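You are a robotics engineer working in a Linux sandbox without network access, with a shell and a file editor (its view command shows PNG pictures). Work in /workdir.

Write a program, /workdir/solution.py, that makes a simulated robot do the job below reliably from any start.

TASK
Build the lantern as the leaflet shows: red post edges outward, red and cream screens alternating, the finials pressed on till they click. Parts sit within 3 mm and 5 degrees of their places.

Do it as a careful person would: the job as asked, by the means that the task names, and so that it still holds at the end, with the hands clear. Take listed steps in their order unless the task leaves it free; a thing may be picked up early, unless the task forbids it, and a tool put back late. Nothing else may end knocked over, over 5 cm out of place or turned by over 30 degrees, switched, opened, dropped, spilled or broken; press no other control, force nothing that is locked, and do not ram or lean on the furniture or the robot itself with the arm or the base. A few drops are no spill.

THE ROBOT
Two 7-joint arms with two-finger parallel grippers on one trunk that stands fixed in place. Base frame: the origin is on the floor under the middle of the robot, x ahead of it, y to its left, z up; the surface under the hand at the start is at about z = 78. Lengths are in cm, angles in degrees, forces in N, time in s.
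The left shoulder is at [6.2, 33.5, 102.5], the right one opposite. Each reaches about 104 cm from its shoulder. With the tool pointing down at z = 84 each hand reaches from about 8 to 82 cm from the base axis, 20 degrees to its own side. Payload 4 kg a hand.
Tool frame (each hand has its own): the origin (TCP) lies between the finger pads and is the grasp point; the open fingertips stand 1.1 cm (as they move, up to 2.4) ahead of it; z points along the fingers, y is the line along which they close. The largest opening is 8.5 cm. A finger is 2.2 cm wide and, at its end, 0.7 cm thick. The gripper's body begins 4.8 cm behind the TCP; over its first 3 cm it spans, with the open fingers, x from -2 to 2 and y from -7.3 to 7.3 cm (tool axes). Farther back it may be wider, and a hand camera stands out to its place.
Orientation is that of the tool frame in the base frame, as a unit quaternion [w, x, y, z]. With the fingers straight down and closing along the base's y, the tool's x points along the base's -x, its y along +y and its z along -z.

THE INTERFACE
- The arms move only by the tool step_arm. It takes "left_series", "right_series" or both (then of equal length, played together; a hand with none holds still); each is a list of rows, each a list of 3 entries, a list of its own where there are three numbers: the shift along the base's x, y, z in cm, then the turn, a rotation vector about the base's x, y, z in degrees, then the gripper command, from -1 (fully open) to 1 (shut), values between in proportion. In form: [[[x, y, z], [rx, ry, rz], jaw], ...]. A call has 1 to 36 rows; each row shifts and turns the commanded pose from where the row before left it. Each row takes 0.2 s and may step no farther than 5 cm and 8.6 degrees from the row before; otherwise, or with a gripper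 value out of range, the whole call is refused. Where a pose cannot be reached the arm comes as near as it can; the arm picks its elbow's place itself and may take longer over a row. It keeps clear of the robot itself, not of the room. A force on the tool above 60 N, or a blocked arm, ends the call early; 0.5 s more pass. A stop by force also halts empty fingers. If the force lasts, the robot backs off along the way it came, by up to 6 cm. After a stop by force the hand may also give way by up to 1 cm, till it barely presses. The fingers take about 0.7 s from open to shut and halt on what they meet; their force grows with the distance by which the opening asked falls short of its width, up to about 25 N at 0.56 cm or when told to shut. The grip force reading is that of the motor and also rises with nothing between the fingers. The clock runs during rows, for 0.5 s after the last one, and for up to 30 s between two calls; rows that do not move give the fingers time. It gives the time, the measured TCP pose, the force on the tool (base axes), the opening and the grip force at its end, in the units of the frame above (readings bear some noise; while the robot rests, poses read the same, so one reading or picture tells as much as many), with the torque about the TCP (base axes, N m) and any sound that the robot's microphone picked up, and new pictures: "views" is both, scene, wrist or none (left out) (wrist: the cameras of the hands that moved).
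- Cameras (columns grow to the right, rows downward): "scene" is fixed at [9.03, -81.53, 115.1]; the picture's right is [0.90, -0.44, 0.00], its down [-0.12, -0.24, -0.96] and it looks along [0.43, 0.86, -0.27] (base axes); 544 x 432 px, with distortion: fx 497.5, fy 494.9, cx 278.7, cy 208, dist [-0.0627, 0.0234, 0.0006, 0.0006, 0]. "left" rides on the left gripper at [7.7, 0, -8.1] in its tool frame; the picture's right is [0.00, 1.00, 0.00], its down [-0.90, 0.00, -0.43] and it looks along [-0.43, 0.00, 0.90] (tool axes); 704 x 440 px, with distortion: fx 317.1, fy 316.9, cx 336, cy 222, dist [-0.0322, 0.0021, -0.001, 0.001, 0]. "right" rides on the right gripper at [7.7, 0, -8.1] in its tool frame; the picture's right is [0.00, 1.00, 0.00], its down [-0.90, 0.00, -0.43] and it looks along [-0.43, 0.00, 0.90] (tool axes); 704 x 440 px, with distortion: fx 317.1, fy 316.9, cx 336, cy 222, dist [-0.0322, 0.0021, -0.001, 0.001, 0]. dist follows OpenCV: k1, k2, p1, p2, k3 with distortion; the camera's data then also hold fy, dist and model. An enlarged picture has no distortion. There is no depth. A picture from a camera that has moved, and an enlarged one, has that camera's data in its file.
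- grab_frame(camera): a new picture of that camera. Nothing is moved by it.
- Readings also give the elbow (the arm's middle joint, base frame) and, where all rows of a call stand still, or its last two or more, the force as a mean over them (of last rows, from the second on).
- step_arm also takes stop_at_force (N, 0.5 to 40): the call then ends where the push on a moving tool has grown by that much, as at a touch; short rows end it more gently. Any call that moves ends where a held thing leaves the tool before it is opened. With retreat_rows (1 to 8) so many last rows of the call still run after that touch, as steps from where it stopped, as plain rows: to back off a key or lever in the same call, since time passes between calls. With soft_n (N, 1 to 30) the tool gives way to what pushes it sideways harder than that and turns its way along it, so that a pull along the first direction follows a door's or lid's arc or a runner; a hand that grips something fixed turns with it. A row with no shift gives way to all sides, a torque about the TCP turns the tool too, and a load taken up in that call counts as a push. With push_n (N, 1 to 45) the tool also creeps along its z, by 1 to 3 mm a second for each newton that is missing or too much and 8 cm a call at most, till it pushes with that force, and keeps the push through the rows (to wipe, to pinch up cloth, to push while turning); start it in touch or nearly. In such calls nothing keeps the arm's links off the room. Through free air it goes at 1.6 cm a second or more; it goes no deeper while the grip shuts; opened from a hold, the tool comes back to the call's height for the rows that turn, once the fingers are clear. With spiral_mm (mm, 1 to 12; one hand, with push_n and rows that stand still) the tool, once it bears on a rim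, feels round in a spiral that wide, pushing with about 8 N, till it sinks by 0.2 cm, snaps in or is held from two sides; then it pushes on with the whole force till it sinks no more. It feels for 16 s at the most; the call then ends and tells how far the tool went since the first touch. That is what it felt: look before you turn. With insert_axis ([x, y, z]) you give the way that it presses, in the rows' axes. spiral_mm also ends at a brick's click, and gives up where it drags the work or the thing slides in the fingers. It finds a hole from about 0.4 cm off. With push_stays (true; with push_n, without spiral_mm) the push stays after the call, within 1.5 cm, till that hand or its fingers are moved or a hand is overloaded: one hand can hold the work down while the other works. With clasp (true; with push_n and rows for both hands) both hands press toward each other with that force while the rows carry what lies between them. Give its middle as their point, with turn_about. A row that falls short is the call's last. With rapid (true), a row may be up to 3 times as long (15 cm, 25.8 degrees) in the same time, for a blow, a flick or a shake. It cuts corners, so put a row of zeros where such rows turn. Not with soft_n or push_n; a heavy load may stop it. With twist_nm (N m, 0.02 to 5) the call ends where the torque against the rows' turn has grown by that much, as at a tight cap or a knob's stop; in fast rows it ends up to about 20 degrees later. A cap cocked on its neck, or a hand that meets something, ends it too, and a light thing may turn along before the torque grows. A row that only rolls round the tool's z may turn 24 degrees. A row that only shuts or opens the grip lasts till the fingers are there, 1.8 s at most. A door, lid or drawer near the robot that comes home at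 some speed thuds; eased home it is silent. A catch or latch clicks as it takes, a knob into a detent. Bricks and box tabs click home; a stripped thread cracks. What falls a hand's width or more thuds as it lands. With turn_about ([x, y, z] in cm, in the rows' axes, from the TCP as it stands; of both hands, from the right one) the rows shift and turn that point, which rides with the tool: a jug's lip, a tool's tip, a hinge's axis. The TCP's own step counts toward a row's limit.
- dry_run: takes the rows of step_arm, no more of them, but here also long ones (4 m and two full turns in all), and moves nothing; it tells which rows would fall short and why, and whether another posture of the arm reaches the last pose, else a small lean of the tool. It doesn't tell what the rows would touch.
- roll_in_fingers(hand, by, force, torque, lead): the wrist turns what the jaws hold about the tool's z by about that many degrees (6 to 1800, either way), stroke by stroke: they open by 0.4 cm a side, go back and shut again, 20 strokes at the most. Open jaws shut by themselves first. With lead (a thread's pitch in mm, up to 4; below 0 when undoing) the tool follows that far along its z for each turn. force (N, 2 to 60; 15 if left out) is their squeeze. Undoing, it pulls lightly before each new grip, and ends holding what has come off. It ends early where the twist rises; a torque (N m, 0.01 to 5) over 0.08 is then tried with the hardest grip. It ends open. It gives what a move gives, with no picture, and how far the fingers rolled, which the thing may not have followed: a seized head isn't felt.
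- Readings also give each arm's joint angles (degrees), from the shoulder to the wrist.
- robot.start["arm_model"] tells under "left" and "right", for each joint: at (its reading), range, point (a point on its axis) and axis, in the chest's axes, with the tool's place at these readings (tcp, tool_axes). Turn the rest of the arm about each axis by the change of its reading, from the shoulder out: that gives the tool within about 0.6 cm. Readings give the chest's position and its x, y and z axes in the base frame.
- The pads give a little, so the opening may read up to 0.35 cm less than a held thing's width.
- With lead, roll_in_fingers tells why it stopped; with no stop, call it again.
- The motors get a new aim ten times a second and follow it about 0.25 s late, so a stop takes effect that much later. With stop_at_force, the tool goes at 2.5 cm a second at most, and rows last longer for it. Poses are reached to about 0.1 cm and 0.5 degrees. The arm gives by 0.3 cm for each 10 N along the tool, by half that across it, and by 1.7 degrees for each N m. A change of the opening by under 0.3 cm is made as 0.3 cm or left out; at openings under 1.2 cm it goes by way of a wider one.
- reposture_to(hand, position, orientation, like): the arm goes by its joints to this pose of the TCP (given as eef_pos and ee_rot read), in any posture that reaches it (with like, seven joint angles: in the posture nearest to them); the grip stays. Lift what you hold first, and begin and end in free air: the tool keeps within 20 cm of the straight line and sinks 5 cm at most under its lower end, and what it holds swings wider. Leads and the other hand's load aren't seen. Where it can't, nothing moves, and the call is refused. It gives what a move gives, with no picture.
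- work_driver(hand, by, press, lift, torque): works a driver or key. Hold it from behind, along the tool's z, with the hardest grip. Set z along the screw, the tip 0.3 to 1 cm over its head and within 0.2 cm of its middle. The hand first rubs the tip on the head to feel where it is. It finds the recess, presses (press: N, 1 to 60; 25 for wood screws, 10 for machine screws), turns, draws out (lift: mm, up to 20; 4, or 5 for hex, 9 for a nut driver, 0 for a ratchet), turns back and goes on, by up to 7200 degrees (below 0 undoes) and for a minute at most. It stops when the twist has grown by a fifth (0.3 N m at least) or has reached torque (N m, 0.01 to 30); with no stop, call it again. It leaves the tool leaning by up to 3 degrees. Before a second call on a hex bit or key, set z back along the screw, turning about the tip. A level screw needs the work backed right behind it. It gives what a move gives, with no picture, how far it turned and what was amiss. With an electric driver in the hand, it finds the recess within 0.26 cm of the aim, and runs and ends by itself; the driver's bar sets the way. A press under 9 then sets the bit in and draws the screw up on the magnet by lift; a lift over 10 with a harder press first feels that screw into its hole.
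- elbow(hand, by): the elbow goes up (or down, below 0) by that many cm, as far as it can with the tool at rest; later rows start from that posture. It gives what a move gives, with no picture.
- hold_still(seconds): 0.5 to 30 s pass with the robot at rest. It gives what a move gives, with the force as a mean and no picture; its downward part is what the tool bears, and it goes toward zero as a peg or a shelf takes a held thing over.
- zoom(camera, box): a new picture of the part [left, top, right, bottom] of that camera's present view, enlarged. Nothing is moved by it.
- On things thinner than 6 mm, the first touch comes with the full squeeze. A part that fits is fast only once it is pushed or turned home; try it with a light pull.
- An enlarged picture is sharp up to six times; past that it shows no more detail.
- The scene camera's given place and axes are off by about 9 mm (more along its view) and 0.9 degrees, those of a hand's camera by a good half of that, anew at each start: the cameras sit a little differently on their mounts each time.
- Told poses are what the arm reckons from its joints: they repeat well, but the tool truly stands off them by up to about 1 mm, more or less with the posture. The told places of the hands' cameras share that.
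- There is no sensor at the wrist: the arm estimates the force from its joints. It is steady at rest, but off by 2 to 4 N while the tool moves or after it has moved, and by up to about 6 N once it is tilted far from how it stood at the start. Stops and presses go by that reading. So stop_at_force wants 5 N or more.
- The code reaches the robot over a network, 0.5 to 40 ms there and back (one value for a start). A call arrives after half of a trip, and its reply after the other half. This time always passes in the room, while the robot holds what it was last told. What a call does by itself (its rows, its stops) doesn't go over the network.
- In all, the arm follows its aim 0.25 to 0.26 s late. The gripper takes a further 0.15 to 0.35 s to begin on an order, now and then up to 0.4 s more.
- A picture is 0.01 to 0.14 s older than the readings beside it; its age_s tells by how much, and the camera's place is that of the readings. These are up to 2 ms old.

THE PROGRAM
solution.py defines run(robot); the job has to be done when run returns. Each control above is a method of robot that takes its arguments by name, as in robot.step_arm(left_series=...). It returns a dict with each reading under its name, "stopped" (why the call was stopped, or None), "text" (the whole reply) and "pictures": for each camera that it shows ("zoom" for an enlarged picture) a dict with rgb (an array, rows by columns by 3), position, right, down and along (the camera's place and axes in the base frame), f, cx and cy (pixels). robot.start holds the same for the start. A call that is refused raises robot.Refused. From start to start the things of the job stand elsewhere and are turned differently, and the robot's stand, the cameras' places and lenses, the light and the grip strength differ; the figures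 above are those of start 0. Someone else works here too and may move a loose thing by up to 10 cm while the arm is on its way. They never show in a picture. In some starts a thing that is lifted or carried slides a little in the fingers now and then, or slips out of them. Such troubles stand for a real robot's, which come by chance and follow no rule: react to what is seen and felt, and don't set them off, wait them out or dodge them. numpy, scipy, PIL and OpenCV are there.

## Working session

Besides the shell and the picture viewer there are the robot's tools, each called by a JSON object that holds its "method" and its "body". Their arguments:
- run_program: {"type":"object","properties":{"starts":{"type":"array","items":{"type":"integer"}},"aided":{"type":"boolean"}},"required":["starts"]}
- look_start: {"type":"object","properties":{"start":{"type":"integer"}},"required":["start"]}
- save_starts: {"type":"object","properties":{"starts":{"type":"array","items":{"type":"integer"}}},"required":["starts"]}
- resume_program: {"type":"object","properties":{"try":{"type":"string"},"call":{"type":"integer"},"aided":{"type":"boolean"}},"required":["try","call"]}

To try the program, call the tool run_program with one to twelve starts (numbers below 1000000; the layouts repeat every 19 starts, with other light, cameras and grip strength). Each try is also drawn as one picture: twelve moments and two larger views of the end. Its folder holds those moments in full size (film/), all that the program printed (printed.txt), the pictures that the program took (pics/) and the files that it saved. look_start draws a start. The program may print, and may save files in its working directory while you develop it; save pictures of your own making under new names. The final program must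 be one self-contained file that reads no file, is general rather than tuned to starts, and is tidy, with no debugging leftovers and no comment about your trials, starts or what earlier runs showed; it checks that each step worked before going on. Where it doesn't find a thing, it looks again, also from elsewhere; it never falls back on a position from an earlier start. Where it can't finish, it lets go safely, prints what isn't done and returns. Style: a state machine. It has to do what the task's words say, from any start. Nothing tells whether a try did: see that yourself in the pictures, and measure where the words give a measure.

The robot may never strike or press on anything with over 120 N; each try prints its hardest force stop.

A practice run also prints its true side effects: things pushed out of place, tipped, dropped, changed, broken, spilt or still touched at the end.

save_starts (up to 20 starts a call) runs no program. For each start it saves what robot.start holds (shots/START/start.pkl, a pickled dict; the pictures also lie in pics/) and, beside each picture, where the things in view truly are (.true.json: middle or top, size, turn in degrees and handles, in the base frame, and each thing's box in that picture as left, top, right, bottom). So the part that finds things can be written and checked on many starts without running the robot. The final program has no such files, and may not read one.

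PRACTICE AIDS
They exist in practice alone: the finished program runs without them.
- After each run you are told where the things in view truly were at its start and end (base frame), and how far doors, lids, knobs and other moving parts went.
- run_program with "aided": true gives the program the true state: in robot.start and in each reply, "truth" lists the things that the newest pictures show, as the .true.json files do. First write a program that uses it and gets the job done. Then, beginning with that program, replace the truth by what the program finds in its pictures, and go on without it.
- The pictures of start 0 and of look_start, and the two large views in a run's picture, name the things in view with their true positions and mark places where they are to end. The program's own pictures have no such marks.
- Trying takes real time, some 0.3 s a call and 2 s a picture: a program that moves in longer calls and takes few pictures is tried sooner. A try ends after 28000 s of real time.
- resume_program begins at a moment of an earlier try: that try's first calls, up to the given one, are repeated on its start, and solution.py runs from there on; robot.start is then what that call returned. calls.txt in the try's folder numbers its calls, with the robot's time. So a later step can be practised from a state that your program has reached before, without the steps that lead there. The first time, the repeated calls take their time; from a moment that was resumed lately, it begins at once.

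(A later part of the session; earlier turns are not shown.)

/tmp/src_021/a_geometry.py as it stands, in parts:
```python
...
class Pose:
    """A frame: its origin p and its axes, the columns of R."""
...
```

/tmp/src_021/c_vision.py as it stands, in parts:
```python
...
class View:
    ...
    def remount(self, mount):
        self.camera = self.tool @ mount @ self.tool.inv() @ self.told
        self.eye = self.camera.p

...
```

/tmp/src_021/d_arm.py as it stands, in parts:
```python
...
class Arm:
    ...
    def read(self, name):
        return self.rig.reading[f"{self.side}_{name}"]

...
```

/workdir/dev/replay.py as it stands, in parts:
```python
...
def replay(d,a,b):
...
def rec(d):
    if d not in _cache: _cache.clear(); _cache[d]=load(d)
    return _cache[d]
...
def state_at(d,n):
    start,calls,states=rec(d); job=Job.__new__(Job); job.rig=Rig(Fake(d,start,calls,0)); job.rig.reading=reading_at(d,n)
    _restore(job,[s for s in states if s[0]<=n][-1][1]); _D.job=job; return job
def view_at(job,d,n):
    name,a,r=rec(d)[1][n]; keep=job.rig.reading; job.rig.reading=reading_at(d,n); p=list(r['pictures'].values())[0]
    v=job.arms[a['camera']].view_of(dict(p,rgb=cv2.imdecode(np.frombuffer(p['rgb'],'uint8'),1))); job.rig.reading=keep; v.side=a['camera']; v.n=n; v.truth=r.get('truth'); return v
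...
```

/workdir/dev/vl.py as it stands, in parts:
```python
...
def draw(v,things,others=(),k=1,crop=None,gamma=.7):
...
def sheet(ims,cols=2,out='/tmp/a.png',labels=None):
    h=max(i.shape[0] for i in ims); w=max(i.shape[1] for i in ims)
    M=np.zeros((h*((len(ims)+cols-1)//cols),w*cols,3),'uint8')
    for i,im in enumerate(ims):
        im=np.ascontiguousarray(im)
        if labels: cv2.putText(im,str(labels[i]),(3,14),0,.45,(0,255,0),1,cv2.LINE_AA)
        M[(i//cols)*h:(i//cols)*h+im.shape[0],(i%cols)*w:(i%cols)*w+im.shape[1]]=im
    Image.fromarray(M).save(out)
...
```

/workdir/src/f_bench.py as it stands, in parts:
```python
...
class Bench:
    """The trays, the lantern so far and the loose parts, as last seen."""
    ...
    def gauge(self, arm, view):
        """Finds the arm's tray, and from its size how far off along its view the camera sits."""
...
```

```bash
cd /workdir; cat src/e_parts.py src/g_plan.py; cat dev/replay.py
```

```text
# ------------------------------------------------------------ how each kind of part is handled

class Grasp:
    """A way to take a part: the tool's pose in the part's frame, and the openings."""

    def __init__(self, tip, fingers, closing, width, spare, cost=0.0):
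        self.tool = Pose(tip - fingertip(width) * fingers,
                         np.column_stack([np.cross(closing, fingers), closing, fingers]))
        self.width, self.gap, self.cost = width, min(width + spare, OPEN), cost
        self.narrowest = width      # the opening if the part turns in the grip
        self.direct = True          # fit for setting the part in, not just for moving it
        self.sag = 0.0              # how far the part could slide toward its foot and still be held


X, Y, Z = np.eye(3)


def both_ways(tip, fingers, closing, *rest, direct=True, sag=0.0):
    """A grasp, and the same with the camera on the other side.  To set a part in, the camera
    must not be on the side of its foot."""
    grasps = [Grasp(tip, fingers, sign * closing, *rest) for sign in (1, -1)]
    for grasp in grasps:
        grasp.direct, grasp.sag = direct and grasp.tool.R[2, 0] > -0.3, sag
    return grasps


def tipped(fingers, toward, angle):
    return math.cos(math.radians(angle)) * fingers + math.sin(math.radians(angle)) * toward


def pad_dip(angle):
    """How far a pad's corner lies under the middle of its tip when the fingers are tipped."""
    return 1.1 * abs(math.sin(math.radians(angle)))


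class Kind:
    """A kind of part.  Heights are those of the part over its seat."""

    name, shape, hand = "", None, "left"
    entry = hover = 0.0     # where it begins to go in; where it waits and is looked at
    sag = 0.0               # how far it could slide down and still be held from above
    ledges = ()             # where it can come to rest other than in its seat
    approach = 0.9          # from how far over the entry it may meet something
    release = -0.4          # how far down the hand heads with it
    home = 0.75             # under this height it is in
    stand_back = 0.0        # how far beside its seat it is looked at, for a plain background
    lift = 3.0              # what frees it from where it lay
    gate = 4.0              # how far back from a grasp the fingers are clear of it
    height = 0.0
    symmetry = 360          # the least turn about z that changes nothing
    close_up = 6.0          # the size of a close look at it
    least_agreement = 0.5

    def fit_loose(self, part, views, others, scale=1.0):
        """A loose part's pose, from a guess that is good to some millimetres."""
        raise NotImplementedError

    def grasps(self, part):
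        raise NotImplementedError

    def focus(self, part):
        """What to enlarge before taking it, and how large."""
        return part.middle, self.close_up

    def nearest_turn(self, seated, held):
        """Of the like poses in a seat, the one nearest to how the part is held."""
        return min((seated.spun(yaw) for yaw in range(0, 360, self.symmetry)), key=held.angle_to)


class RoundKind(Kind):
    """A part that is round about its axis and may stand or lie."""

    symmetry = 15
    radius = waist = 0.0    # waist: the middle of its thick part along the axis
    rock = 0.0              # how far its top may be propped up as it lies

    def resting(self, centre, direction=None):
        """Standing, or lying with its top toward that heading, its waist at the centre."""
        pose = Pose(centre) if direction is None else Pose.lying(centre, direction)
        return Thing(self.shape, pose @ Pose([0, 0, -self.waist]))

    def nearest_turn(self, seated, held):
        return Pose(seated.p, swing(held.axis, UP) @ held.R)

    def fitter(self, part, views, others, scale=1.0):
        side = 0.28 * self.radius * scale
        lying = (0.04 * self.rock, side, side, 8 * scale, self.rock, 0)
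        slack = lying if part.lying else (side, side, 0.05, 1, 1, 0)
        return Fit(part, views, slack, others, part.pose @ Pose([0, 0, self.waist]))

    def fit_loose(self, part, views, others, scale=1.0):
        return best_fit([self.fitter(part, views, others, scale)])

    def from_above(self, height, width, spare):
        """Grasps on a standing part, the fingers' lowest corner at that height."""
        grasps = []
        for yaw, tilt in itertools.product(range(0, 360, 30), (0, 25, -25)):
            fingers = tipped(-Z, heading(yaw), tilt)
            tip = (height + pad_dip(tilt)) * Z + heading(yaw) * (0.45 * self.radius * np.sign(tilt))
            grasps.append(Grasp(tip, fingers, heading(yaw + 90), width, spare, abs(tilt) / 25))
            grasps[-1].sag = self.sag
        return grasps


class Candle(RoundKind):
    name, shape = "candle", CANDLE
    entry, hover, sag, gate, height, close_up = WELL_DEPTH, 5.5, 3.1, 6.0, CANDLE_HEIGHT, 13.0
    ledges, least_match = (WELL_DEPTH,), 1.55
    radius, waist, rock = CANDLE_RADIUS, CANDLE_BODY / 2, 7.0

    def grasps(self, part):
        if not part.lying:
            return self.from_above(2.6, 3.95, 1.8)
        grasps = []
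        for tilt in (30, 40, 20, 10, 0, -15, -30):
            tip = vec(-1.5 + pad_dip(tilt), 0, 3.2 if tilt >= 20 else 2.8)
            grasps += both_ways(tip, tipped(-X, -Z, tilt), Y, 3.95, 1.5, abs(tilt - 35) / 25, direct=tilt >= 20)
        return grasps

    def likeness(self, light, red, yellow):
        return ramp(yellow, -0.09, -0.2) * ramp(light, -0.55, -0.25) * ramp(red, 0.25, 0.1)


class Finial(RoundKind):
    name, shape = "finial", FINIAL
    entry, hover, release, home, gate, height = PIN - RING_THICK, 2.6, 0.4, 0.6, 2.8, FINIAL_HEIGHT
    radius, waist, rock = FINIAL_RADIUS, 1.0, 1.0
    ledges, least_agreement, least_match = (entry,), 0.42, 1.2

    def grasps(self, part):
        if not part.lying:
            return self.from_above(0.3, 1.78, 1.0)
        grasps = []
        for tilt in (30, 40, 20, 0, -20, -35):
            low = -FINIAL_RADIUS + 0.15 + pad_dip(tilt)
            for along in ((0.8, 1.1) if tilt >= 20 else (0.75, 0.2, 1.4)):
                grasps += both_ways(vec(low, 0, along), tipped(-X, -Z, tilt), Y, 1.78, 0.9,
                                    abs(tilt - 30) / 25 + abs(along - 0.8), direct=tilt >= 20)
        return grasps + [grasp for slant in range(-75, 76, 15) for grasp in self.by_the_ends(slant)]

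    def by_the_ends(self, slant):
        """Grasps that close at that angle to a lying finial's axis, to get it out of a tight place.
        At a slant it may swing round between the pads."""
        closing, across, grasps = tipped(Z, Y, slant), tipped(Y, -Z, slant), []
        extent = np.vstack(cones(self.shape.profiles[0][0])) @ closing
        middle = (extent.min() + extent.max()) / 2 * closing + across[2] * FINIAL_HEIGHT / 2 * across
        for tilt, aside in itertools.product((0, 20, -20, 35, -35), (0, 0.5, -0.5)):
            tip = middle + (0.15 - FINIAL_RADIUS + pad_dip(tilt)) * X + (aside + tilt / 100) * across
            cost = 2 + abs(tilt) / 40 + abs(aside) + (4 + abs(math.sin(math.radians(2 * slant))) if slant else 0)
            grasps += both_ways(tip, tipped(-X, across, tilt), closing, np.ptp(extent), 0.9, cost, direct=False)
        for grasp in grasps:
            grasp.narrowest = 2 * FINIAL_RADIUS
        return grasps

    def likeness(self, light, red, yellow):
        return ramp(yellow, 0.1, 0.3) * ramp(red, 0.45, 0.3) * ramp(light, -1.9, -1.4)


class Post(Kind):
    name, shape = "post", POST
    entry, hover, sag, lift, gate, height = TENON, 6.7, 4.6, 2.6, 7.0, POST_BODY + PIN
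    ledges = (TENON,)

    def fit_loose(self, part, views, others, scale=1.0):
        """Fits it both ways round, as its tenon allows; the red edge decides."""
        fits = []
        for yaw in (0, 180):
            guess = part.at(part.pose.spun(yaw))
            found, score = fit(guess, views, (0.15 * scale, 0.15 * scale, 0.03, 0.3, 0.3, 2), others)
            fits.append((score + 0.5 * self.red_edge(found, views, others), score, found))
        _, score, found = max(fits, key=lambda each: each[0])
        return found, score

    @staticmethod
    def red_edge(part, views, others):
        """The share of the red edge's place that looks red."""
        line = part.pose @ np.linspace([0.7, 0, 1], [0.7, 0, POST_BODY - 0.5], 30)
        shares = []
        for view in views:
            colours = view.colours(line + 0.12 * unit(view.eye - line), [*others, part])
            shares += list(colours[:, 0] > 2 * colours[:, 1] + 15)
        return np.mean(shares) if len(shares) > 8 else 0.3

    def focus(self, part):
        return part.pose @ [0, 0, POST_BODY - 0.5], 7.0

    def grasps(self, part):
        return both_ways(vec(-0.13, 0, POST_BODY - self.sag), -Z, X, 1.73, 1.6, sag=self.sag)


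class Screen(Kind):
    name, shape, hand = "screen", SCREEN, "right"
    entry, hover, height, symmetry, close_up = POST_BODY, POST_BODY + PIN + 5.5, SCREEN_HEIGHT, 180, 12.0
    sag, gate, approach, home, stand_back = 5.0, 5.7, PIN + 0.9, 1.0, 1.2
    ledges = (POST_BODY, POST_BODY + PIN)

    def fit_loose(self, part, views, others, scale=1.0):
        return fit(part, views, (0.08 * scale, 0.25 * scale, 0.03, 0.15, 1.0 * scale, 0.7), others)

    def focus(self, part):
        return part.pose @ [0, 0, SCREEN_HEIGHT], 10.0

    def grasps(self, part):
        return [grasp for sag in (self.sag, self.sag - 1.2)
                for grasp in both_ways(vec(0, 0, SCREEN_HEIGHT - sag), -Z, X, 0.39, 1.3, 2 * (self.sag - sag), sag=sag)]

    @staticmethod
    def colour(part, views, others):
        """"red" or "cream", or None where too little of its panel shows."""
        grid = itertools.product((-0.25, 0.25), np.linspace(-2.5, 2.5, 9), np.linspace(3, 10.6, 12))
        points = part.pose @ list(grid)
        facing = [view for view in views if abs(unit(view.eye - part.middle) @ part.pose.R[:, 0]) > 0.15]
        colours = np.vstack([np.zeros((0, 3))] + [view.colours(points, [*others, part]) for view in facing])
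        if len(colours) < 20:
            return None
        red = np.mean(colours[:, 0] > 1.7 * colours[:, 1])
        return "red" if red > 0.55 else "cream" if red < 0.4 else None


class Ring(Kind):
    name, shape, hand = "ring", RING, "right"
    entry, hover, gate, height, symmetry, close_up = PIN, 3.2, 2.5, RING_THICK, 60, None
    ledges = (PIN,)

    def fit_loose(self, part, views, others, scale=1.0):
        return fit(part, views, (0.25 * scale, 0.25 * scale, 0.05, 0.2, 0.2, 1.5 * scale), others)

    def grasps(self, part):
        grasps = []
        for yaw, (depth, cost) in itertools.product(range(30, 360, 60), ((-0.6, 0), (0.15, 2))):
            grasps += both_ways(6.8 * heading(yaw) + depth * Z, -Z, heading(yaw), 3.33, 2.0, cost)
        return grasps


CANDLES, POSTS, SCREENS, RINGS, FINIALS = Candle(), Post(), Screen(), Ring(), Finial()
KIND_OF = {kind.shape: kind for kind in (CANDLES, POSTS, SCREENS, RINGS, FINIALS)}


class Seat:
    """Where a part belongs, in the base's frame."""

    def __init__(self, kind, radius, yaw, height, colour=None):
        self.kind, self.colour = kind, colour
        self.pose = Pose.flat(radius * heading(yaw) + height * UP, yaw)
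        self.filled = self.pressed = False
        self.failures = self.misses = self.relays = 0
        self.awkward = []           # poses of the hand from which the part would not go in

    @property
    def name(self):
        return f"{self.colour} {self.kind.name}" if self.colour else self.kind.name


def leaflet():
    """The leaflet's steps, each a list of seats."""
    return [[Seat(CANDLES, 0, 0, -WELL_DEPTH)],
            [Seat(POSTS, SOCKET_RADIUS, yaw, 0) for yaw in range(0, 360, 60)],
            [Seat(SCREENS, BAY_RADIUS, yaw, 0, "red") for yaw in range(30, 360, 120)],
            [Seat(SCREENS, BAY_RADIUS, yaw, 0, "cream") for yaw in range(90, 360, 120)],
            [Seat(RINGS, 0, 0, POST_BODY)],
            [Seat(FINIALS, SOCKET_RADIUS, yaw, POST_BODY + RING_THICK) for yaw in range(0, 360, 60)]]


# ------------------------------------------------------------------------- choosing poses

STAND_OFF = 7.0         # how far back from a grasp the hand looks
BARRED = 100.0          # the cost of what cannot be done
LAY_PLACES = [(x, y) for x in (-18, -14.5, -11) for y in (-8.3, -5.2, 14.5)] + [(-14.5, 1), (-14.5, 6), (-6, 15)]


def effort(arm, *series):
    """For each index, the cost of the hardest of the series' poses."""
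    strain = np.max([arm.strain(poses) for poses in series], axis=0)
    return strain ** 2 + BARRED * (strain > 1)


def crowding(gaps, least, ample):
    return 2 * ramp(gaps, ample, least) + BARRED * (gaps < least)


def vantage(arm, point, distance, obstacles, tilts=(-25, -12), yaws=range(0, 360, 20)):
    """An easy pose from which the camera shows the point and what lies round it."""
    poses = [arm.within_reach(arm.facing(point, distance, yaw, tilt)) for yaw in yaws for tilt in tilts]
    costs = effort(arm, poses) + crowding(clearance(arm.balls(), poses, obstacles), 1.0, 3.0)
    around = patch(point, 6, point[2] + 2)
    costs += [arm.pose.angle_to(pose) / 150 + 2 * (1 - arm.sees(pose, around, [])) for pose in poses]
    return poses[costs.argmin()] if costs.min() < BARRED else None


def lookout(arm, place, obstacles):
    """A pose beside the lantern from which the camera sees it nearly from the side."""
    poses = [arm.facing(place + 11 * UP, distance, -yaw * arm.sign, tilt)
             for distance, yaw, tilt in itertools.product((43, 47, 39), (75, 85, 65, 95, 50), (40, 30))]
    costs = effort(arm, poses) + crowding(clearance(arm.balls(OPEN), poses, obstacles), 1.0, 3.0)
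    return poses[np.argmin(costs + np.linspace(0, 0.3, len(poses)))]


def taking_cost(arm, part, grasp, obstacles, least=0.06):
    kind, pick = KIND_OF[part.shape], part.pose @ grasp.tool
    way = [pick] + [arm.within_reach(pick.backed(back)) for back in (1.2, kind.gate, STAND_OFF)]
    cost = grasp.cost + effort(arm, [pick], way[-1:])[0]
    if cost >= BARRED:
        return cost
    closing = np.vstack([hand_balls(grasp.gap), hand_balls(grasp.width)])
    tight = min(clearance(closing, [pick], obstacles)[0], clearance(hand_balls(grasp.gap), way, [*obstacles, part]).min())
    roomy = clearance(hand_balls(grasp.gap), [pose.raised(0.5) for pose in way], obstacles).min()
    hidden = 1 - arm.sees(way[-1], patch(kind.focus(part)[0], 0.6, kind.focus(part)[0][2]), obstacles)
    return cost + BARRED * (tight < least) + 2 * ramp(roomy, 0.6, 0) + 3 * hidden


def placings(arm, kind, goal, load, gap, obstacles):
    """The tool's poses that put a part held in that way at the goal, and their costs."""
    poses = [goal.spun(yaw) @ load.inv() for yaw in range(0, 360, kind.symmetry)]
    low = [pose.raised(max(kind.release, 0)) for pose in poses]
    gaps = np.minimum(*(clearance(hand_balls(gap), each, obstacles)
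                        for each in (low, [pose.backed(kind.gate) for pose in low])))
    return poses, effort(arm, poses, [pose.raised(kind.hover - kind.sag) for pose in poses]) + crowding(gaps, 0.05, 0.5)


def best_take(arm, parts, obstacles, goal=None, detour=6.0):
    """The cost, part and grasp of the easiest take, for setting the part at the goal if one is
    given; detour is the cost of having to lay it down and take it again."""
    options = [(detour if goal and not grasp.direct else 0, part, grasp)
               for part in parts for grasp in KIND_OF[part.shape].grasps(part)]
    best = (BARRED, None, None)
    for cost, part, grasp in sorted(options, key=lambda option: option[0] + option[2].cost):
        if cost + grasp.cost >= best[0]:
            break
        others = [other for other in obstacles if other is not part]
        cost += taking_cost(arm, part, grasp, others)
        if goal and grasp.direct and cost < best[0]:
            cost += placings(arm, KIND_OF[part.shape], goal, grasp.tool.inv(), grasp.gap, others)[1].min()
        if cost < best[0]:
            best = (cost, part, grasp)
    return best


def lay_place(arm, grasp, was, bench, obstacles, later):
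    """Where to put the round part in the hand down, so that it is easy to take among the later obstacles."""
    kind, lying, best = KIND_OF[was.shape], was.lying, (BARRED, None)
    for place, direction in itertools.product(LAY_PLACES, range(0, 360, 45)):
        centre = bench.trays["left"].pose @ [*place, 0]
        centre[2] = bench.floor_at(centre) + (kind.radius if lying else kind.waist)
        part = kind.resting(centre, direction if lying else None)
        part = part if lying else part.at(part.pose.spun(direction))
        if norm(part.middle - was.middle) < 2 or clearance(part.balls, [Pose(0.5 * UP)], [*obstacles, *later])[0] < 0.4:
            continue
        cost = taking_cost(arm, part, grasp, obstacles)
        if cost < best[0]:
            cost += min(taking_cost(arm, part, each, later) for each in kind.grasps(part) if each.direct)
        if cost < best[0]:
            best = (cost, part)
    return best[1]


def base_place(bench, arms):
    """The nearest pose of the base in which both arms reach all of the lantern."""
    def overreach(point):
        return max(norm((point - arms[side].shoulder)[:2]) - most for side, most in (("left", 58.5), ("right", 55.0)))

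    base = bench.base
    if overreach(base.pose.p) <= 0:
        return base.pose
    edge = (bench.trays["left"].pose @ [POST_BOARD[0, 0], POST_BOARD[0, 1], 0])[0]
    poses = [base.pose.shifted(vec(x, y, 0)) for x in np.arange(0, -30, -0.5) for y in np.arange(-10, 10.1, 0.5)]
    poses = [pose for pose in poses if overreach(pose.p) < -1.2 and pose.p[0] > edge + 2]
    for pose in sorted(poses, key=lambda pose: norm(pose.p - base.pose.p)):
        rims = np.array([each @ BASE.balls[:, :3] for each in [base.pose, *leg(base.pose, pose)]])
        room = np.min([tray.distance(rims).min(1) for tray in bench.trays.values()], axis=0)
        if room.min() >= min(room[0], 1.0):
            return pose
    return base.pose


"""replay.py RUN FROM TO [k] : replays a recorded run offline from the last saved state before call FROM; draws all fits made between calls FROM..TO"""
import sys,glob,pickle,os,numpy as np
from PIL import Image
exec(open('/workdir/dev/vl.py').read())
exec(compile(open('/workdir/src/z_debug.py').read(),'z_debug','exec'))
def load(d):
    f=open('/workdir/runs/%s/rec.pkl'%d,'rb'); start=pickle.load(f); calls={}; states=[]; n=0
    while True:
        try: r=pickle.load(f)
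        except Exception: break
        if r[0]=='state': states.append(r[1:])
        elif r[0]=='resume': n=r[1]; calls[n]=('x',{},r[2][0]); states.append((n,r[2][1]))
        else: n+=1; calls[n]=r
    return start,calls,states
class End(BaseException): pass
class Fake:
    class Refused(Exception): pass
    def __init__(s,d,start,calls,last): s.d,s.start,s.calls,s.last=d,start,calls,last
    def __getattr__(s,name):
        def f(**a):
            n=_D.n
            if n>s.last or n not in s.calls: raise End
            nm,_,r=s.calls[n]
            if nm!=name: print('DIVERGED at',n,name,'vs',nm); raise End
            if isinstance(r,str): raise s.Refused(r)
            r=dict(r); r['pictures']={k:dict(v,rgb=cv2.imdecode(np.frombuffer(v['rgb'],'uint8'),1)) for k,v in r['pictures'].items()}
            return r
        return f
def job_at(d,n,last=1e9):
    start,calls,states=load(d); robot=Fake(d,start,calls,last); ok=[s for s in states if s[0]<=n]
    if not ok: _D.n=0; job=Job(robot); st=State.SURVEY
    else:
        _D.n,blob=ok[-1]; job=Job.__new__(Job); job.rig=Rig(robot)
        job.rig.reading=[calls[k][2] for k in sorted(calls) if k<=_D.n and isinstance(calls[k][2],dict) and 'clock' in calls[k][2]][-1]; st=_restore(job,blob)
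    _D.job=job; return job,st
def replay(d,a,b):
    job,st=job_at(d,a,b); out=[]
    _D.hook=lambda t,s,views,others: out.append((_D.n,t,s,views,others)) if _D.n>=a else None
    first=Job.survey
    if st is not State.SURVEY:
        def once(self): Job.survey=first; return st
        Job.survey=once
    try: job.run()
    except End: pass
    return job,out
_D.log=open('/tmp/replay.txt','w')
if __name__=='__main__' and len(sys.argv)>3 and sys.argv[0].endswith('replay.py'):
    job,out=replay(sys.argv[1],int(sys.argv[2]),int(sys.argv[3])); ims=[];labels=[]
    pick=eval(sys.argv[4]) if len(sys.argv)>4 else None
    for i,(n,t,s,views,others) in enumerate(out):
        print(i,n,_nm(t),round(s,2),_ps(t.pose))
        if pick is None or i in pick:
            for v in views[-2:]: ims.append(draw(v,[t],others)); labels.append('%d #%d %s %.2f'%(i,n,_nm(t),s))
    sheet(ims[:8],2,labels=labels)
_cache={}
def rec(d):
    if d not in _cache: _cache.clear(); _cache[d]=load(d)
    return _cache[d]
def reading_at(d,n):
    start,calls,_=rec(d); return ([start]+[calls[k][2] for k in sorted(calls) if k<=n and isinstance(calls[k][2],dict) and 'clock' in calls[k][2]])[-1]
def state_at(d,n):
    start,calls,states=rec(d); job=Job.__new__(Job); job.rig=Rig(Fake(d,start,calls,0)); job.rig.reading=reading_at(d,n)
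    _restore(job,[s for s in states if s[0]<=n][-1][1]); _D.job=job; return job
def view_at(job,d,n):
    name,a,r=rec(d)[1][n]; keep=job.rig.reading; job.rig.reading=reading_at(d,n); p=list(r['pictures'].values())[0]
    v=job.arms[a['camera']].view_of(dict(p,rgb=cv2.imdecode(np.frombuffer(p['rgb'],'uint8'),1))); job.rig.reading=keep; v.side=a['camera']; v.n=n; v.truth=r.get('truth'); return v
def pics_after(job,d,n):
    """the pictures taken after call n up to the next move"""
    calls=rec(d)[1]; out=[]; n+=1
    while n in calls and calls[n][0] in ('grab_frame','zoom'): out.append(view_at(job,d,n)); n+=1
    return out
def aligns(d,kind=''):
    return [(int(m[1]),m[2]) for m in re.finditer(r'== ALIGN #(\d+) \S+ \S+ (.*?) *\n',open('/workdir/runs/%s/log.txt'%d).read()) if kind in m[2]]
def true_of(thing,views):
    key={'CANDLE':'candle','FINIAL':'finial','POST':'post','SCREEN':'screen','RING':'ring','BASE':'base'}[_nm(thing)]
    m={'POST':thing.pose@[-.13,0,6.25],'FINIAL':thing.pose@[0,0,1.235]}.get(_nm(thing),thing.middle)
    c=[a for v in views for a in (v.truth or []) if key in a['name']]
    if not c: return None,None
    a=min(c,key=lambda a:norm(np.array(a['centre'])-m)); d=np.array(a['centre'])-m
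    return (d,a) if norm(d)<3 else (None,None)
def event(path):
    d,n,name,blob,reading,pics=pickle.load(open(path,'rb')); job=Job.__new__(Job); job.rig=Rig.__new__(Rig); job.rig.reading=reading; _restore(job,blob); _D.job=job; job.arm=job.carrier()
    own=[];aside=[]
    for nm,a,r in pics:
        p=list(r['pictures'].values())[0]; v=job.arms[a['camera']].view_of(dict(p,rgb=cv2.imdecode(np.frombuffer(p['rgb'],'uint8'),1))); v.truth=r.get('truth')
        if a['camera']==job.arm.side:
            if not aside: own.append(v)
        elif nm=='zoom' and not aside: aside.append(v)
    return job,own,aside
```

```bash
cd /workdir; grep -n "SCREEN_TRAY\|SCREEN_BOARD\|POST_TRAY\|POST_BOARD" -A3 src/b_shapes.py | head -50; sed -n 1,60p dev/vl.py; ls runs | tail -25
```

```text
20:POST_BOARD = rectangle(-20.5, 6.5, -11, 11)
21:SCREEN_BOARD = rectangle(-9, 24, -11, 11)
22-
23-
24-def make_base():
--
99:    shape = Shape().loop(POST_BOARD, BOARD).solid(POST_BOARD, 0, BOARD)
100-    block = rectangle(-6.5, 6.5, -11, 11)
101-    shape.loop(block, RACK_TOP).solid(block, 0, RACK_TOP)
102-    for place in PEG_PLACES:
--
109:    shape = Shape().loop(SCREEN_BOARD, BOARD).solid(SCREEN_BOARD, 0, BOARD)
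110-    for y in (-4, 4):
111-        shape.solid(rectangle(-8, 8, y - 0.6, y + 0.6), 0, RING_REST)
112-    for x in SLOT_ROWS:
--
120:POST_TRAY, SCREEN_TRAY = make_post_tray(), make_screen_tray()
121-
122-HAND = Shape().solid(rectangle(-5, 10, -8, 8), -36, 3)
123-UNKNOWN = Shape().solid(rectangle(0, 120, -90, 90), 0, 24)      # what may stand on a table not yet seen
# offline helpers
import sys,glob,pickle,json,re,numpy as np
from PIL import Image,ImageDraw
for f in sorted(glob.glob('/workdir/src/[a-y]_*.py')): exec(compile(open(f).read(),f,'exec'))
np.set_printoptions(precision=3,suppress=True,linewidth=170)
def qpose(r,h):
    q=r[h+'_ee_rot']; return Pose(r[h+'_eef_pos'],Rotation.from_quat([q[1],q[2],q[3],q[0]]).as_matrix())
def lv(d,n,h=None,mount=None):
    p=pickle.load(open('/workdir/runs/%s/%s.pkl'%(d,n),'rb')); r=p['r']
    if h is None: h=min(('left','right'),key=lambda k:norm(np.array(r[k+'_eef_pos'])-p['position']))
    v=View(p,qpose(r,h),r[h+'_opening'],vec(7.7,0,-8.1),mount or Pose()); v.r=r; return v
def draw(v,things,others=(),k=1,crop=None,gamma=.7):
    im=(255*(v.rgb/255)**gamma).astype('uint8'); im=cv2.resize(im,None,fx=k,fy=k,interpolation=cv2.INTER_CUBIC)
    for t in things:
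        tr=Trace(t,v,[o for o in others if o is not t],0)
        if len(tr.points):
            off,trust=tr.nearest(max(1,.04*tr.scale))
            for p,o,w in zip(tr.pixels,off,trust):
                good=abs(o)<1.3*max(1,.04*tr.scale) and w>.4
                cv2.circle(im,tuple(np.rint(((p+.5)*k-.5)*16).astype(int).tolist()),14,(0,255,255) if good else (255,0,255),-1,cv2.LINE_AA,4)
    if crop is not None:
        c,w,h=crop; u=(v.project(np.array(c))*k).astype(int); x0=int(np.clip(u[0]-w//2,0,max(0,im.shape[1]-w))); y0=int(np.clip(u[1]-h//2,0,max(0,im.shape[0]-h))); im=im[y0:y0+h,x0:x0+w]
    return im
def sheet(ims,cols=2,out='/tmp/a.png',labels=None):
    h=max(i.shape[0] for i in ims); w=max(i.shape[1] for i in ims)
    M=np.zeros((h*((len(ims)+cols-1)//cols),w*cols,3),'uint8')
    for i,im in enumerate(ims):
        im=np.ascontiguousarray(im)
        if labels: cv2.putText(im,str(labels[i]),(3,14),0,.45,(0,255,0),1,cv2.LINE_AA)
        M[(i//cols)*h:(i//cols)*h+im.shape[0],(i%cols)*w:(i%cols)*w+im.shape[1]]=im
    Image.fromarray(M).save(out)
def truth(s):
    txt=open('/workdir/truth_all.txt').read().split('START ')[s%19+1]; out=[]
    for l in txt.split('\n')[1:]:
        m=re.match(r'\s*(.*?) (\[.*?\]) (\[.*?\]) (\S+) (\S+)',l)
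        if m: out.append((m[1],np.array(eval(m[2])),float(m[4]),float(m[5])))
    return out
STARTS=[0,1,2,3,4,5,6,7,9,10,11,13]
def edge_resid(thing,views,others=()):
    """mean outward (right of edge direction seen from local +z) residual per straight edge, cm"""
    out={}
    E=np.array(thing.shape.edges)
    for tr in traces_of(thing,views,others,.3):
        off,w=tr.nearest(max(1.2,.1*tr.scale)); loc=thing.pose.inv()@tr.points
        for p,o,ww,rate in zip(loc,off,w,tr.rates):
            if ww<.5: continue
            d=E[:,1]-E[:,0]; t=np.clip(((p-E[:,0])*d).sum(1)/(d*d).sum(1),0,1); dist=norm(E[:,0]+t[:,None]*d-p); k=dist.argmin()
            if dist[k]>1e-3: continue
            n=unit(np.cross(d[k],UP))
            if norm(n)<.5: n=vec(0,1,0)
            g=rate@(thing.pose.R@n)
            if abs(g)>.4*tr.scale: out.setdefault(k,[]).append(o/g)
    return out
018_start4
018_start5
018_start7
018_start9
019_start11
019_start12
019_start16
019_start17
019_start20
019_start21
019_start22
019_start23
019_start24
019_start25
020_start23
021_start12
021_start17
021_start21
021_start22
021_start23
021_start25
021_start26
021_start27
021_start28
021_start29
```

```bash
cd /workdir; cat src/d_arm.py
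```

```text
# ---------------------------------------------------------------------------------- arms

UPPER_ARM, FOREARM, WRIST = 42.1, 31.4, 30.95
NEAREST, FARTHEST = 26.0, 73.0      # the wrist from the shoulder
APART = 21.0                        # the wrist from the other arm's column
MARGIN = 2.0                        # room left round things on the way
ROW_SHIFT, ROW_TURN, ROWS = 4.5, 8.2, 36


class Setback(Exception):
    """Something did not go as planned."""


class Rig:
    """The robot and its newest readings."""

    def __init__(self, robot):
        self.robot, self.reading, self.clicks = robot, robot.start, 0

    def call(self, name, **arguments):
        try:
            reply = getattr(self.robot, name)(**arguments)
        except self.robot.Refused as refusal:
            raise Setback(f"{name} was refused: {refusal}") from refusal
        if "left_eef_pos" in reply:
            self.reading = reply
        heard = [line for line in reply["text"].splitlines() if "heard" in line]
        self.clicks += any("snap" in line or "click" in line for line in heard)
        return reply


def blend(start, goal, way_round=0):
    """The poses from start to goal, as a function of the share of the way.

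    The fingers' direction swings the short way; the roll about them may go the long way round.
    """
    def parts(pose):
        swung = swing(-UP, pose.axis)
        return rotvec_of(swung), azimuth(swung.T @ -pose.R[:, 0])

    (swing0, yaw0), (swing1, yaw1) = parts(start), parts(goal)
    roll = wrap(yaw1 - yaw0)
    roll -= way_round * math.copysign(360, roll)

    def at(share):
        axes = turn(swing0 + share * (swing1 - swing0)) @ tool_axes(yaw0 + share * roll)
        return Pose(start.p + share * (goal.p - start.p), axes)

    return at, math.hypot(roll, norm(swing1 - swing0))


def leg(start, goal, way_round=0, stride=2.0):
    """Poses from start (left out) to goal, near enough together to be checked."""
    at, angle = blend(start, goal, way_round)
    count = max(1, math.ceil(norm(goal.p - start.p) / stride), math.ceil(angle / 7.5))
    return [at((k + 1) / count) for k in range(count)]


def paced(start, poses):
    """The same way as rows the arm can take, easing in and out."""
    poses = [start] + poses
    lengths = [max(norm(b.p - a.p) / ROW_SHIFT, a.angle_to(b) / ROW_TURN, 1e-6) for a, b in zip(poses, poses[1:])]
    marks = np.r_[0, np.cumsum(lengths)]
    for count in itertools.count(1):
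        speeds = np.minimum(1, 0.4 * np.minimum(np.arange(count) + 1, count - np.arange(count)))
        if speeds.sum() >= marks[-1]:
            break
    rows = []
    for mark in np.cumsum(speeds) / speeds.sum() * marks[-1]:
        k = min(np.searchsorted(marks, mark), len(lengths)) - 1
        rows.append(blend(poses[k], poses[k + 1])[0]((mark - marks[k]) / lengths[k]))
    return rows


def rows_through(start, legs):
    """Rows along the legs, with a row of rest at each corner."""
    rows = []
    for poses in legs:
        last = rows[-1] if rows else start
        if len(poses) > 1 or norm(poses[0].p - last.p) > 0.03 or last.angle_to(poses[0]) > 0.2:
            rows += paced(last, poses) + poses[-1:]
    return rows or legs[-1]


class Arm:
    """One arm with its gripper and camera."""

    def __init__(self, rig, side):
        self.rig, self.side = rig, side
        self.sign = 1 if side == "left" else -1
        start = rig.reading
        chest = Pose(start["chest position"], np.transpose(start["chest axes"]))
        column, shoulder = start["arm_model"][side]["point"][:2]
        self.shoulder = chest @ [column[0], column[1], shoulder[2]]
        picture = start["pictures"][side]
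        self.lens = self.pose.inv() @ picture["position"]
        self.gaze = self.pose.R.T @ picture["along"]
        self.aim = self.pose        # the pose asked for
        self.mount = Pose()         # correction of the camera's told place
        self.wood = None            # the trays' colour in this camera
        self.gap = OPEN             # the opening asked for
        self.load = None            # the thing held, in the tool frame
        self.grasp = None           # how it was taken
        self.width = 0.0            # the opening on it
        self.dropped = None         # a part that slipped out, as it was last known
        self.latest = None          # the newest whole picture
        self.rest = Pose(self.shoulder + vec(33, 8 * self.sign, 8), tool_axes(-60 * self.sign + 180))

    def read(self, name):
        return self.rig.reading[f"{self.side}_{name}"]

    @property
    def pose(self):
        w, x, y, z = self.read("ee_rot")
        return Pose(self.read("eef_pos"), Rotation.from_quat([x, y, z, w]).as_matrix())

    @property
    def held(self):
        return self.load.at(self.pose @ self.load.pose)

    def balls(self, gap=None):
        if self.load:
            return np.vstack([hand_balls(self.width), self.load.balls])
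        return hand_balls(max(self.gap, gap or 0))

    # kinematics

    def joints(self, poses):
        """The joint angles with the elbow on top, and the wrist's distance from the shoulder."""
        def angle(a, b, about):
            return np.degrees(np.arctan2((np.cross(a, b) * about).sum(-1), (a * b).sum(-1)))

        axes = np.array([pose.R for pose in poses])
        fingers = axes[:, :, 2]
        to_wrist = np.array([pose.p for pose in poses]) - WRIST * fingers - self.shoulder
        line, span = unit(to_wrist), np.clip(norm(to_wrist), 12, 73.4)[:, None]
        hinge = unit(np.cross(UP, line))
        foot = (UPPER_ARM ** 2 - FOREARM ** 2 + span ** 2) / (2 * span)
        upper = unit(foot * line + np.sqrt(UPPER_ARM ** 2 - foot ** 2) * np.cross(line, hinge))
        fore = unit(span * line - UPPER_ARM * upper)
        bend = unit(np.cross(fore, fingers))
        angles = np.column_stack([-np.degrees(np.arctan2(line[:, 1], line[:, 0])), angle(UP, upper, hinge),
                                  0 * line[:, 0], angle(upper, fore, hinge), angle(hinge, bend, fore),
                                  angle(fore, fingers, bend), angle(bend, -axes[:, :, 1], fingers)])
        angles[:, ::2] *= self.sign
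        return angles, norm(to_wrist)

    def strain(self, poses, moving=False):
        """0 for easy poses, 1 at the edge of what the arm can do.  A way is followed from
        the present joint angles on, so that no wrist joint is wound past its end."""
        angles, span = self.joints(poses)
        rolls = angles[:, [4, 6]]
        if moving:
            rolls = np.unwrap(rolls, period=360, axis=0)
            rolls += 360 * np.round((np.array(self.read("joint angles"))[[4, 6]] - rolls[0]) / 360)
        wrists = np.array([pose.p - WRIST * pose.axis for pose in poses])
        apart = norm(wrists[:, :2] - self.shoulder[:2] * [1, -1])
        shares = [(APART + 6 - apart) / 6, (NEAREST + 5 - span) / 5, (span - FARTHEST + 7) / 7,
                  (np.abs(rolls[:, 0]) - 115) / 40, (45 - angles[:, 5]) / 25, (angles[:, 5] - 104) / 11,
                  (np.abs(rolls[:, 1]) - 125) / 70]
        return np.maximum(np.max(shares, axis=0), 0)

    def within_reach(self, pose):
        """The pose, leaned outward if it is too far or shifted outward if it is too near."""
        to_wrist = pose.p - WRIST * pose.axis - self.shoulder
        if norm(to_wrist) > FARTHEST - 1:
            outward = pose.p - self.shoulder
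            cosine = (outward @ outward + WRIST ** 2 - (FARTHEST - 1) ** 2) / (2 * norm(outward) * WRIST)
            lean = angle_between(pose.axis, outward) - math.degrees(math.acos(min(cosine, 1)))
            return pose.turned(turn(unit(np.cross(pose.axis, outward)) * lean), pose.p)
        level = norm(to_wrist[:2])
        least = math.sqrt(max((NEAREST + 2) ** 2 - to_wrist[2] ** 2, 15 ** 2))
        return pose.shifted(np.r_[to_wrist[:2], 0] / level * max(least - level, 0))

    # motion

    def rows(self, start, poses):
        """Rows through the poses, as finely as the arm takes them, and the pose where they end."""
        rows, jaw = [], float(np.clip(1 - 2 * self.gap / OPEN, -1, 1))
        for pose in poses:
            shift, spin = (pose.p - start.p).round(2), rotvec_of(pose.R @ start.R.T).round(1)
            start = Pose(start.p + shift, turn(spin) @ start.R)
            rows.append([shift.tolist(), spin.tolist(), jaw])
        return rows, start

    def follow(self, poses, **options):
        """Goes through the poses, a row each; tells whether something stopped it."""
        if norm(poses[0].p - self.aim.p) > ROW_SHIFT or poses[0].angle_to(self.aim) > ROW_TURN:
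            poses = paced(self.aim, poses[:1]) + poses[1:]
        for first in range(0, len(poses), ROWS):
            rows, end = self.rows(self.aim, poses[first:first + ROWS])
            held = self.load and self.held
            stopped = self.rig.call("step_arm", **{f"{self.side}_series": rows}, **options)["stopped"]
            far, pressing = norm(end.p - self.pose.p) > 0.25, norm(self.read("wrist_force")) > 3
            self.aim = blend(self.pose, end)[0](0 if stopped else 0.85 if not far else 1 if pressing else 0.5)
            self.check_load(held)
            if stopped:
                return True
        return False

    def check_load(self, held):
        if self.load and self.read("opening") < min(0.6 * self.width, 0.4):
            self.dropped, self.load = held, None
            raise Setback("the part slipped out of the fingers")

    def arrive(self, rows):
        goal = rows[-1]
        for _ in range(2):
            if self.follow(rows):
                raise Setback(f"the {self.side} hand was stopped on its way")
            if norm(self.pose.p - goal.p) < 0.8 and self.pose.angle_to(goal) < 4:
                return
            if norm(self.read("wrist_force")) > 10 or norm(self.pose.p - goal.p) > 3:
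                break
            self.aim, rows = self.pose, rows_through(self.pose, [leg(self.pose, goal)])
        raise Setback(f"the {self.side} hand fell short")

    def move(self, *goals):
        """Short straight moves through room known to be free."""
        self.arrive(rows_through(self.pose, [leg(a, b) for a, b in zip([self.pose, *goals], goals)]))

    def feel(self, goal, force, careful=(0.0, 1.0), pace=0.2):
        """Goes straight toward the goal till it meets that force, in rows of that pace over its
        first and last stretch; gives the distance left."""
        start = self.aim if norm(self.aim.p - self.pose.p) < 0.25 else self.pose
        at, length = blend(start, goal)[0], max(norm(goal.p - start.p), 1e-3)
        marks = [0.0]
        while marks[-1] < length:
            fast = min(1.0, length - careful[1] - marks[-1]) if marks[-1] >= careful[0] else 0
            marks.append(marks[-1] + max(pace, fast))
        self.follow([at(min(mark / length, 1)) for mark in marks[1:]], stop_at_force=force)
        return float((goal.p - self.pose.p) @ (goal.p - start.p)) / length

    def set_gap(self, gap):
        """Moves the fingers alone; gives the opening they come to."""
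        if norm(self.aim.p - self.pose.p) > 0.25:
            self.follow([self.pose])
        self.gap = min(gap, OPEN)
        self.follow([self.aim])
        return self.read("opening")

    def let_go(self, gap):
        self.load = None
        self.set_gap(gap)

    def ways(self, goal, balls, obstacles):
        """Ways to the goal that keep clear of the obstacles, lowest first, as lists of legs.

        A part that could hang lower in the fingers is given room for that too.
        """
        start, sag = self.pose, self.grasp.sag if self.load else 0
        sagged = np.vstack([balls, self.load.at(self.load.pose.backed(sag)).balls]) if sag else balls
        room = np.minimum(clearance(balls, [start, goal], obstacles), MARGIN) - 0.2
        ease = max(1.0, *(self.strain([start, goal]) + 0.05))
        for rise, way_round in itertools.product((None, 0, 3, 6, 9, 13, 17, 22, 28)[bool(sag):], (0, 1)):
            if rise is None:
                legs = [leg(start, goal, way_round)]
                from_ends = np.array([[norm(pose.p - end.p) for end in (start, goal)] for pose in legs[0]])
                needs = [np.minimum((room + 0.3 * from_ends).min(1), MARGIN - 0.2)]
            else:
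                height = max(start.p[2], goal.p[2]) + rise
                corners = [start, start.raised(height - start.p[2]), goal.raised(height - goal.p[2]), goal]
                legs = [leg(a, b, way) for a, b, way in zip(corners, corners[1:], (0, way_round, 0))]
                needs = [min(room[0], 0.6), MARGIN - 0.2, min(room[1], 0.6)]
            legs = [[self.within_reach(pose) for pose in poses] for poses in legs]
            legs[-1][-1] = goal
            strain = self.strain([start] + sum(legs, []), moving=True)
            if strain[1:].max() <= max(ease, strain[0] + 0.05) and all(
                    np.all(clearance(body, poses, obstacles) >= need)
                    for body, poses, need in zip((balls, sagged, balls), legs, needs)):
                yield legs

    def travel(self, goal, obstacles, gap=None):
        """Goes to the goal round the obstacles, bringing empty fingers to that opening."""
        if norm(goal.p - self.pose.p) < 0.15 and goal.angle_to(self.pose) < 0.6 and gap in (None, self.gap):
            return
        for attempt in range(2):
            for legs in itertools.islice(self.ways(goal, self.balls(gap), obstacles), 3):
                rows = rows_through(self.pose, legs)
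                if self.can_follow(rows):
                    self.gap = self.gap if gap is None else gap
                    self.arrive(rows)
                    return
            if attempt == 0:
                self.unwind(obstacles)
        raise Setback(f"the {self.side} arm finds no way there")

    def can_follow(self, poses):
        stride = math.ceil(len(poses) / ROWS)
        rows = self.rows(self.pose, poses[::-stride][::-1])[0]
        return "fall short" not in self.rig.call("dry_run", **{f"{self.side}_series": rows})["text"]

    def is_wound(self):
        """Whether the elbow has wandered far from the top."""
        actual = np.array(self.read("joint angles"))
        plain = self.joints([self.pose])[0][0]
        return abs(actual[2]) > 110 or np.abs(wrap(actual - plain)[4:]).max() > 22

    def unwind(self, obstacles):
        """Rises into free air and takes the posture with the elbow on top; where that is refused,
        does it at the resting place, where the upper arm stands upright."""
        for rise in range(0, 40, 4):
            high = self.within_reach(self.pose.raised(rise))
            if clearance(self.balls(), [high], obstacles, 12)[0] >= 10:
                break
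        if rise:
            self.move(high)
        upright = self.within_reach(Pose(high.p, swing(high.axis, -UP) @ high.R))
        try:
            self.reposture(upright)
        except Setback:
            resting = Pose([*self.rest.p[:2], max(high.p[2], self.rest.p[2])], upright.R)
            self.follow(paced(self.pose, [self.within_reach(pose) for pose in leg(self.pose, resting)]))
            self.reposture(resting)

    def reposture(self, pose):
        goals = [pose.turned(turn([0, 0, yaw]), pose.p) for yaw in (0, 30, -30, 60, -60)]
        held = self.load and self.held
        for goal in sorted(goals, key=lambda each: round(self.strain([each])[0], 1)):
            x, y, z, w = Rotation.from_matrix(goal.R).as_quat().tolist()
            with contextlib.suppress(Setback):
                self.rig.call("reposture_to", hand=self.side, position=goal.p.tolist(), orientation=[w, x, y, z],
                              like=self.joints([goal])[0][0].tolist())
                break
        else:
            raise Setback(f"the {self.side} arm can't change its posture")
        self.aim = self.pose
        self.check_load(held)

    # camera

    def view_of(self, picture):
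        return View(picture, self.pose, self.read("opening"), self.lens, self.mount)

    def look(self):
        self.latest = self.view_of(self.rig.call("grab_frame", camera=self.side)["pictures"][self.side])
        return self.latest

    def zoom(self, point, size):
        """An enlarged picture, size cm high, round the point."""
        moved = self.latest is None or norm(self.latest.tool.p - self.pose.p) > 0.1
        whole = self.look() if moved or self.latest.tool.angle_to(self.pose) > 0.3 else self.latest
        high = np.clip(size * whole.scale(point), whole.size[1] / 6, whole.size[1])
        half = whole.size * high / whole.size[1] / 2
        centre = np.clip(whole.project(point), half, whole.size - half)
        left, top, right, bottom = box = [int(value) for value in np.r_[centre - half, centre + half]]
        picture = self.rig.call("zoom", camera=self.side, box=box)["pictures"]["zoom"]
        return self.view_of({**picture, "rgb": exposed_like(picture["rgb"], whole.rgb[top:bottom, left:right])})

    def see_load(self, taken, views, aside, others, falls):
        """Measures how the part has slid in the fingers since it was taken; gives its fall.

        The hand's own views show a slide sideways; a fall is judged only with views from aside.
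        """
        closing = self.pose.R[:, 1]
        level = unit(np.cross(UP, closing))
        pads = Pose(self.pose @ [0, 0, fingertip(self.width) - 1], np.column_stack([level, closing, np.cross(level, closing)]))
        held, others = taken.at(self.pose @ taken.pose), [*others, Thing(fingers_shape(self.width), self.pose)]
        blurs = {**dict.fromkeys(views, 0.06), **dict.fromkeys(aside, 0.13)}
        if aside:
            held, fall = find_slip(held, blurs, others, pads, falls, self.grasp.sag)
        else:
            fall = min(falls, key=falls.get)
            held = held.at(held.pose.shifted(fall * pads.axis))
        if fall < 0.7:
            blurs = dict.fromkeys(views, 0.06)
        steps = slides(np.arange(-0.95, 0.96, 0.05))
        step = steps[np.argmax(slide_merits(held, blurs, others, pads, steps) - oddness(steps[:, 0]))]
        held = fit(held.at(held.pose.nudged(step, pads)), views, (0.015, 0.05, 0.015, 0.2, 0.05, 0.5), others, pads)[0]
        steps = slides(np.arange(-0.12, 0.125, 0.01))
        merits = slide_merits(held, dict.fromkeys(views, 0.025), others, pads, steps)
        self.load = held.at(self.pose.inv() @ held.pose.nudged(steps[np.argmax(merits - 3 * steps[:, 0] ** 2)], pads))
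        return fall

    def sees(self, pose, points, others):
        """The share of the points that the camera would show from that pose of the tool."""
        eye, blocks = pose @ self.lens, [Thing(fingers_shape(self.width if self.load else self.gap), pose), *others]
        if self.load:
            blocks.append(self.load.at(pose @ self.load.pose))
        seen = unit(points - eye) @ (pose.R @ self.gaze) > math.cos(math.radians(32))
        for thing in blocks:
            seen &= ~thing.hides(points, eye, 0.1 if thing not in others else -0.05)
        return seen.mean()

    def facing(self, point, distance, yaw, tilt):
        """The tool's pose with the camera that far from the point and looking at it."""
        axes = tool_axes(yaw, tilt)
        return Pose(point - axes @ (distance * self.gaze + self.lens), axes)
```

```bash
cd /workdir; cat > /tmp/v10.py <<'EOF'
import sys; B=sys.argv[1:]; sys.argv=['x']
exec(open('/workdir/dev/replay.py').read())
ims=[];labels=[]
for d in B:
    start,calls,states=rec(d); job=state_at(d,states[0][0]); true={s:a.mount@a.lens-a.lens for s,a in job.arms.items()}
    side='right'
    n=min(k for k in calls if calls[k][0]=='grab_frame' and calls[k][1]['camera']==side); arm=job.arms[side]
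    v=view_at(job,d,n); ims.append(draw(v,[job.bench.trays[side]])); labels.append(d+' true')
    b=Bench(); arm.mount=Pose(); v.remount(arm.mount); b.gauge(arm,v)
    ims.append(draw(v,[b.trays[side]])); labels.append(d+' gauge')
sheet(ims,2,labels=labels)
EOF
rm -f /tmp/a.png; python3 /tmp/v10.py 019_start11 019_start17 019_start24
```

```text
(no output)
```

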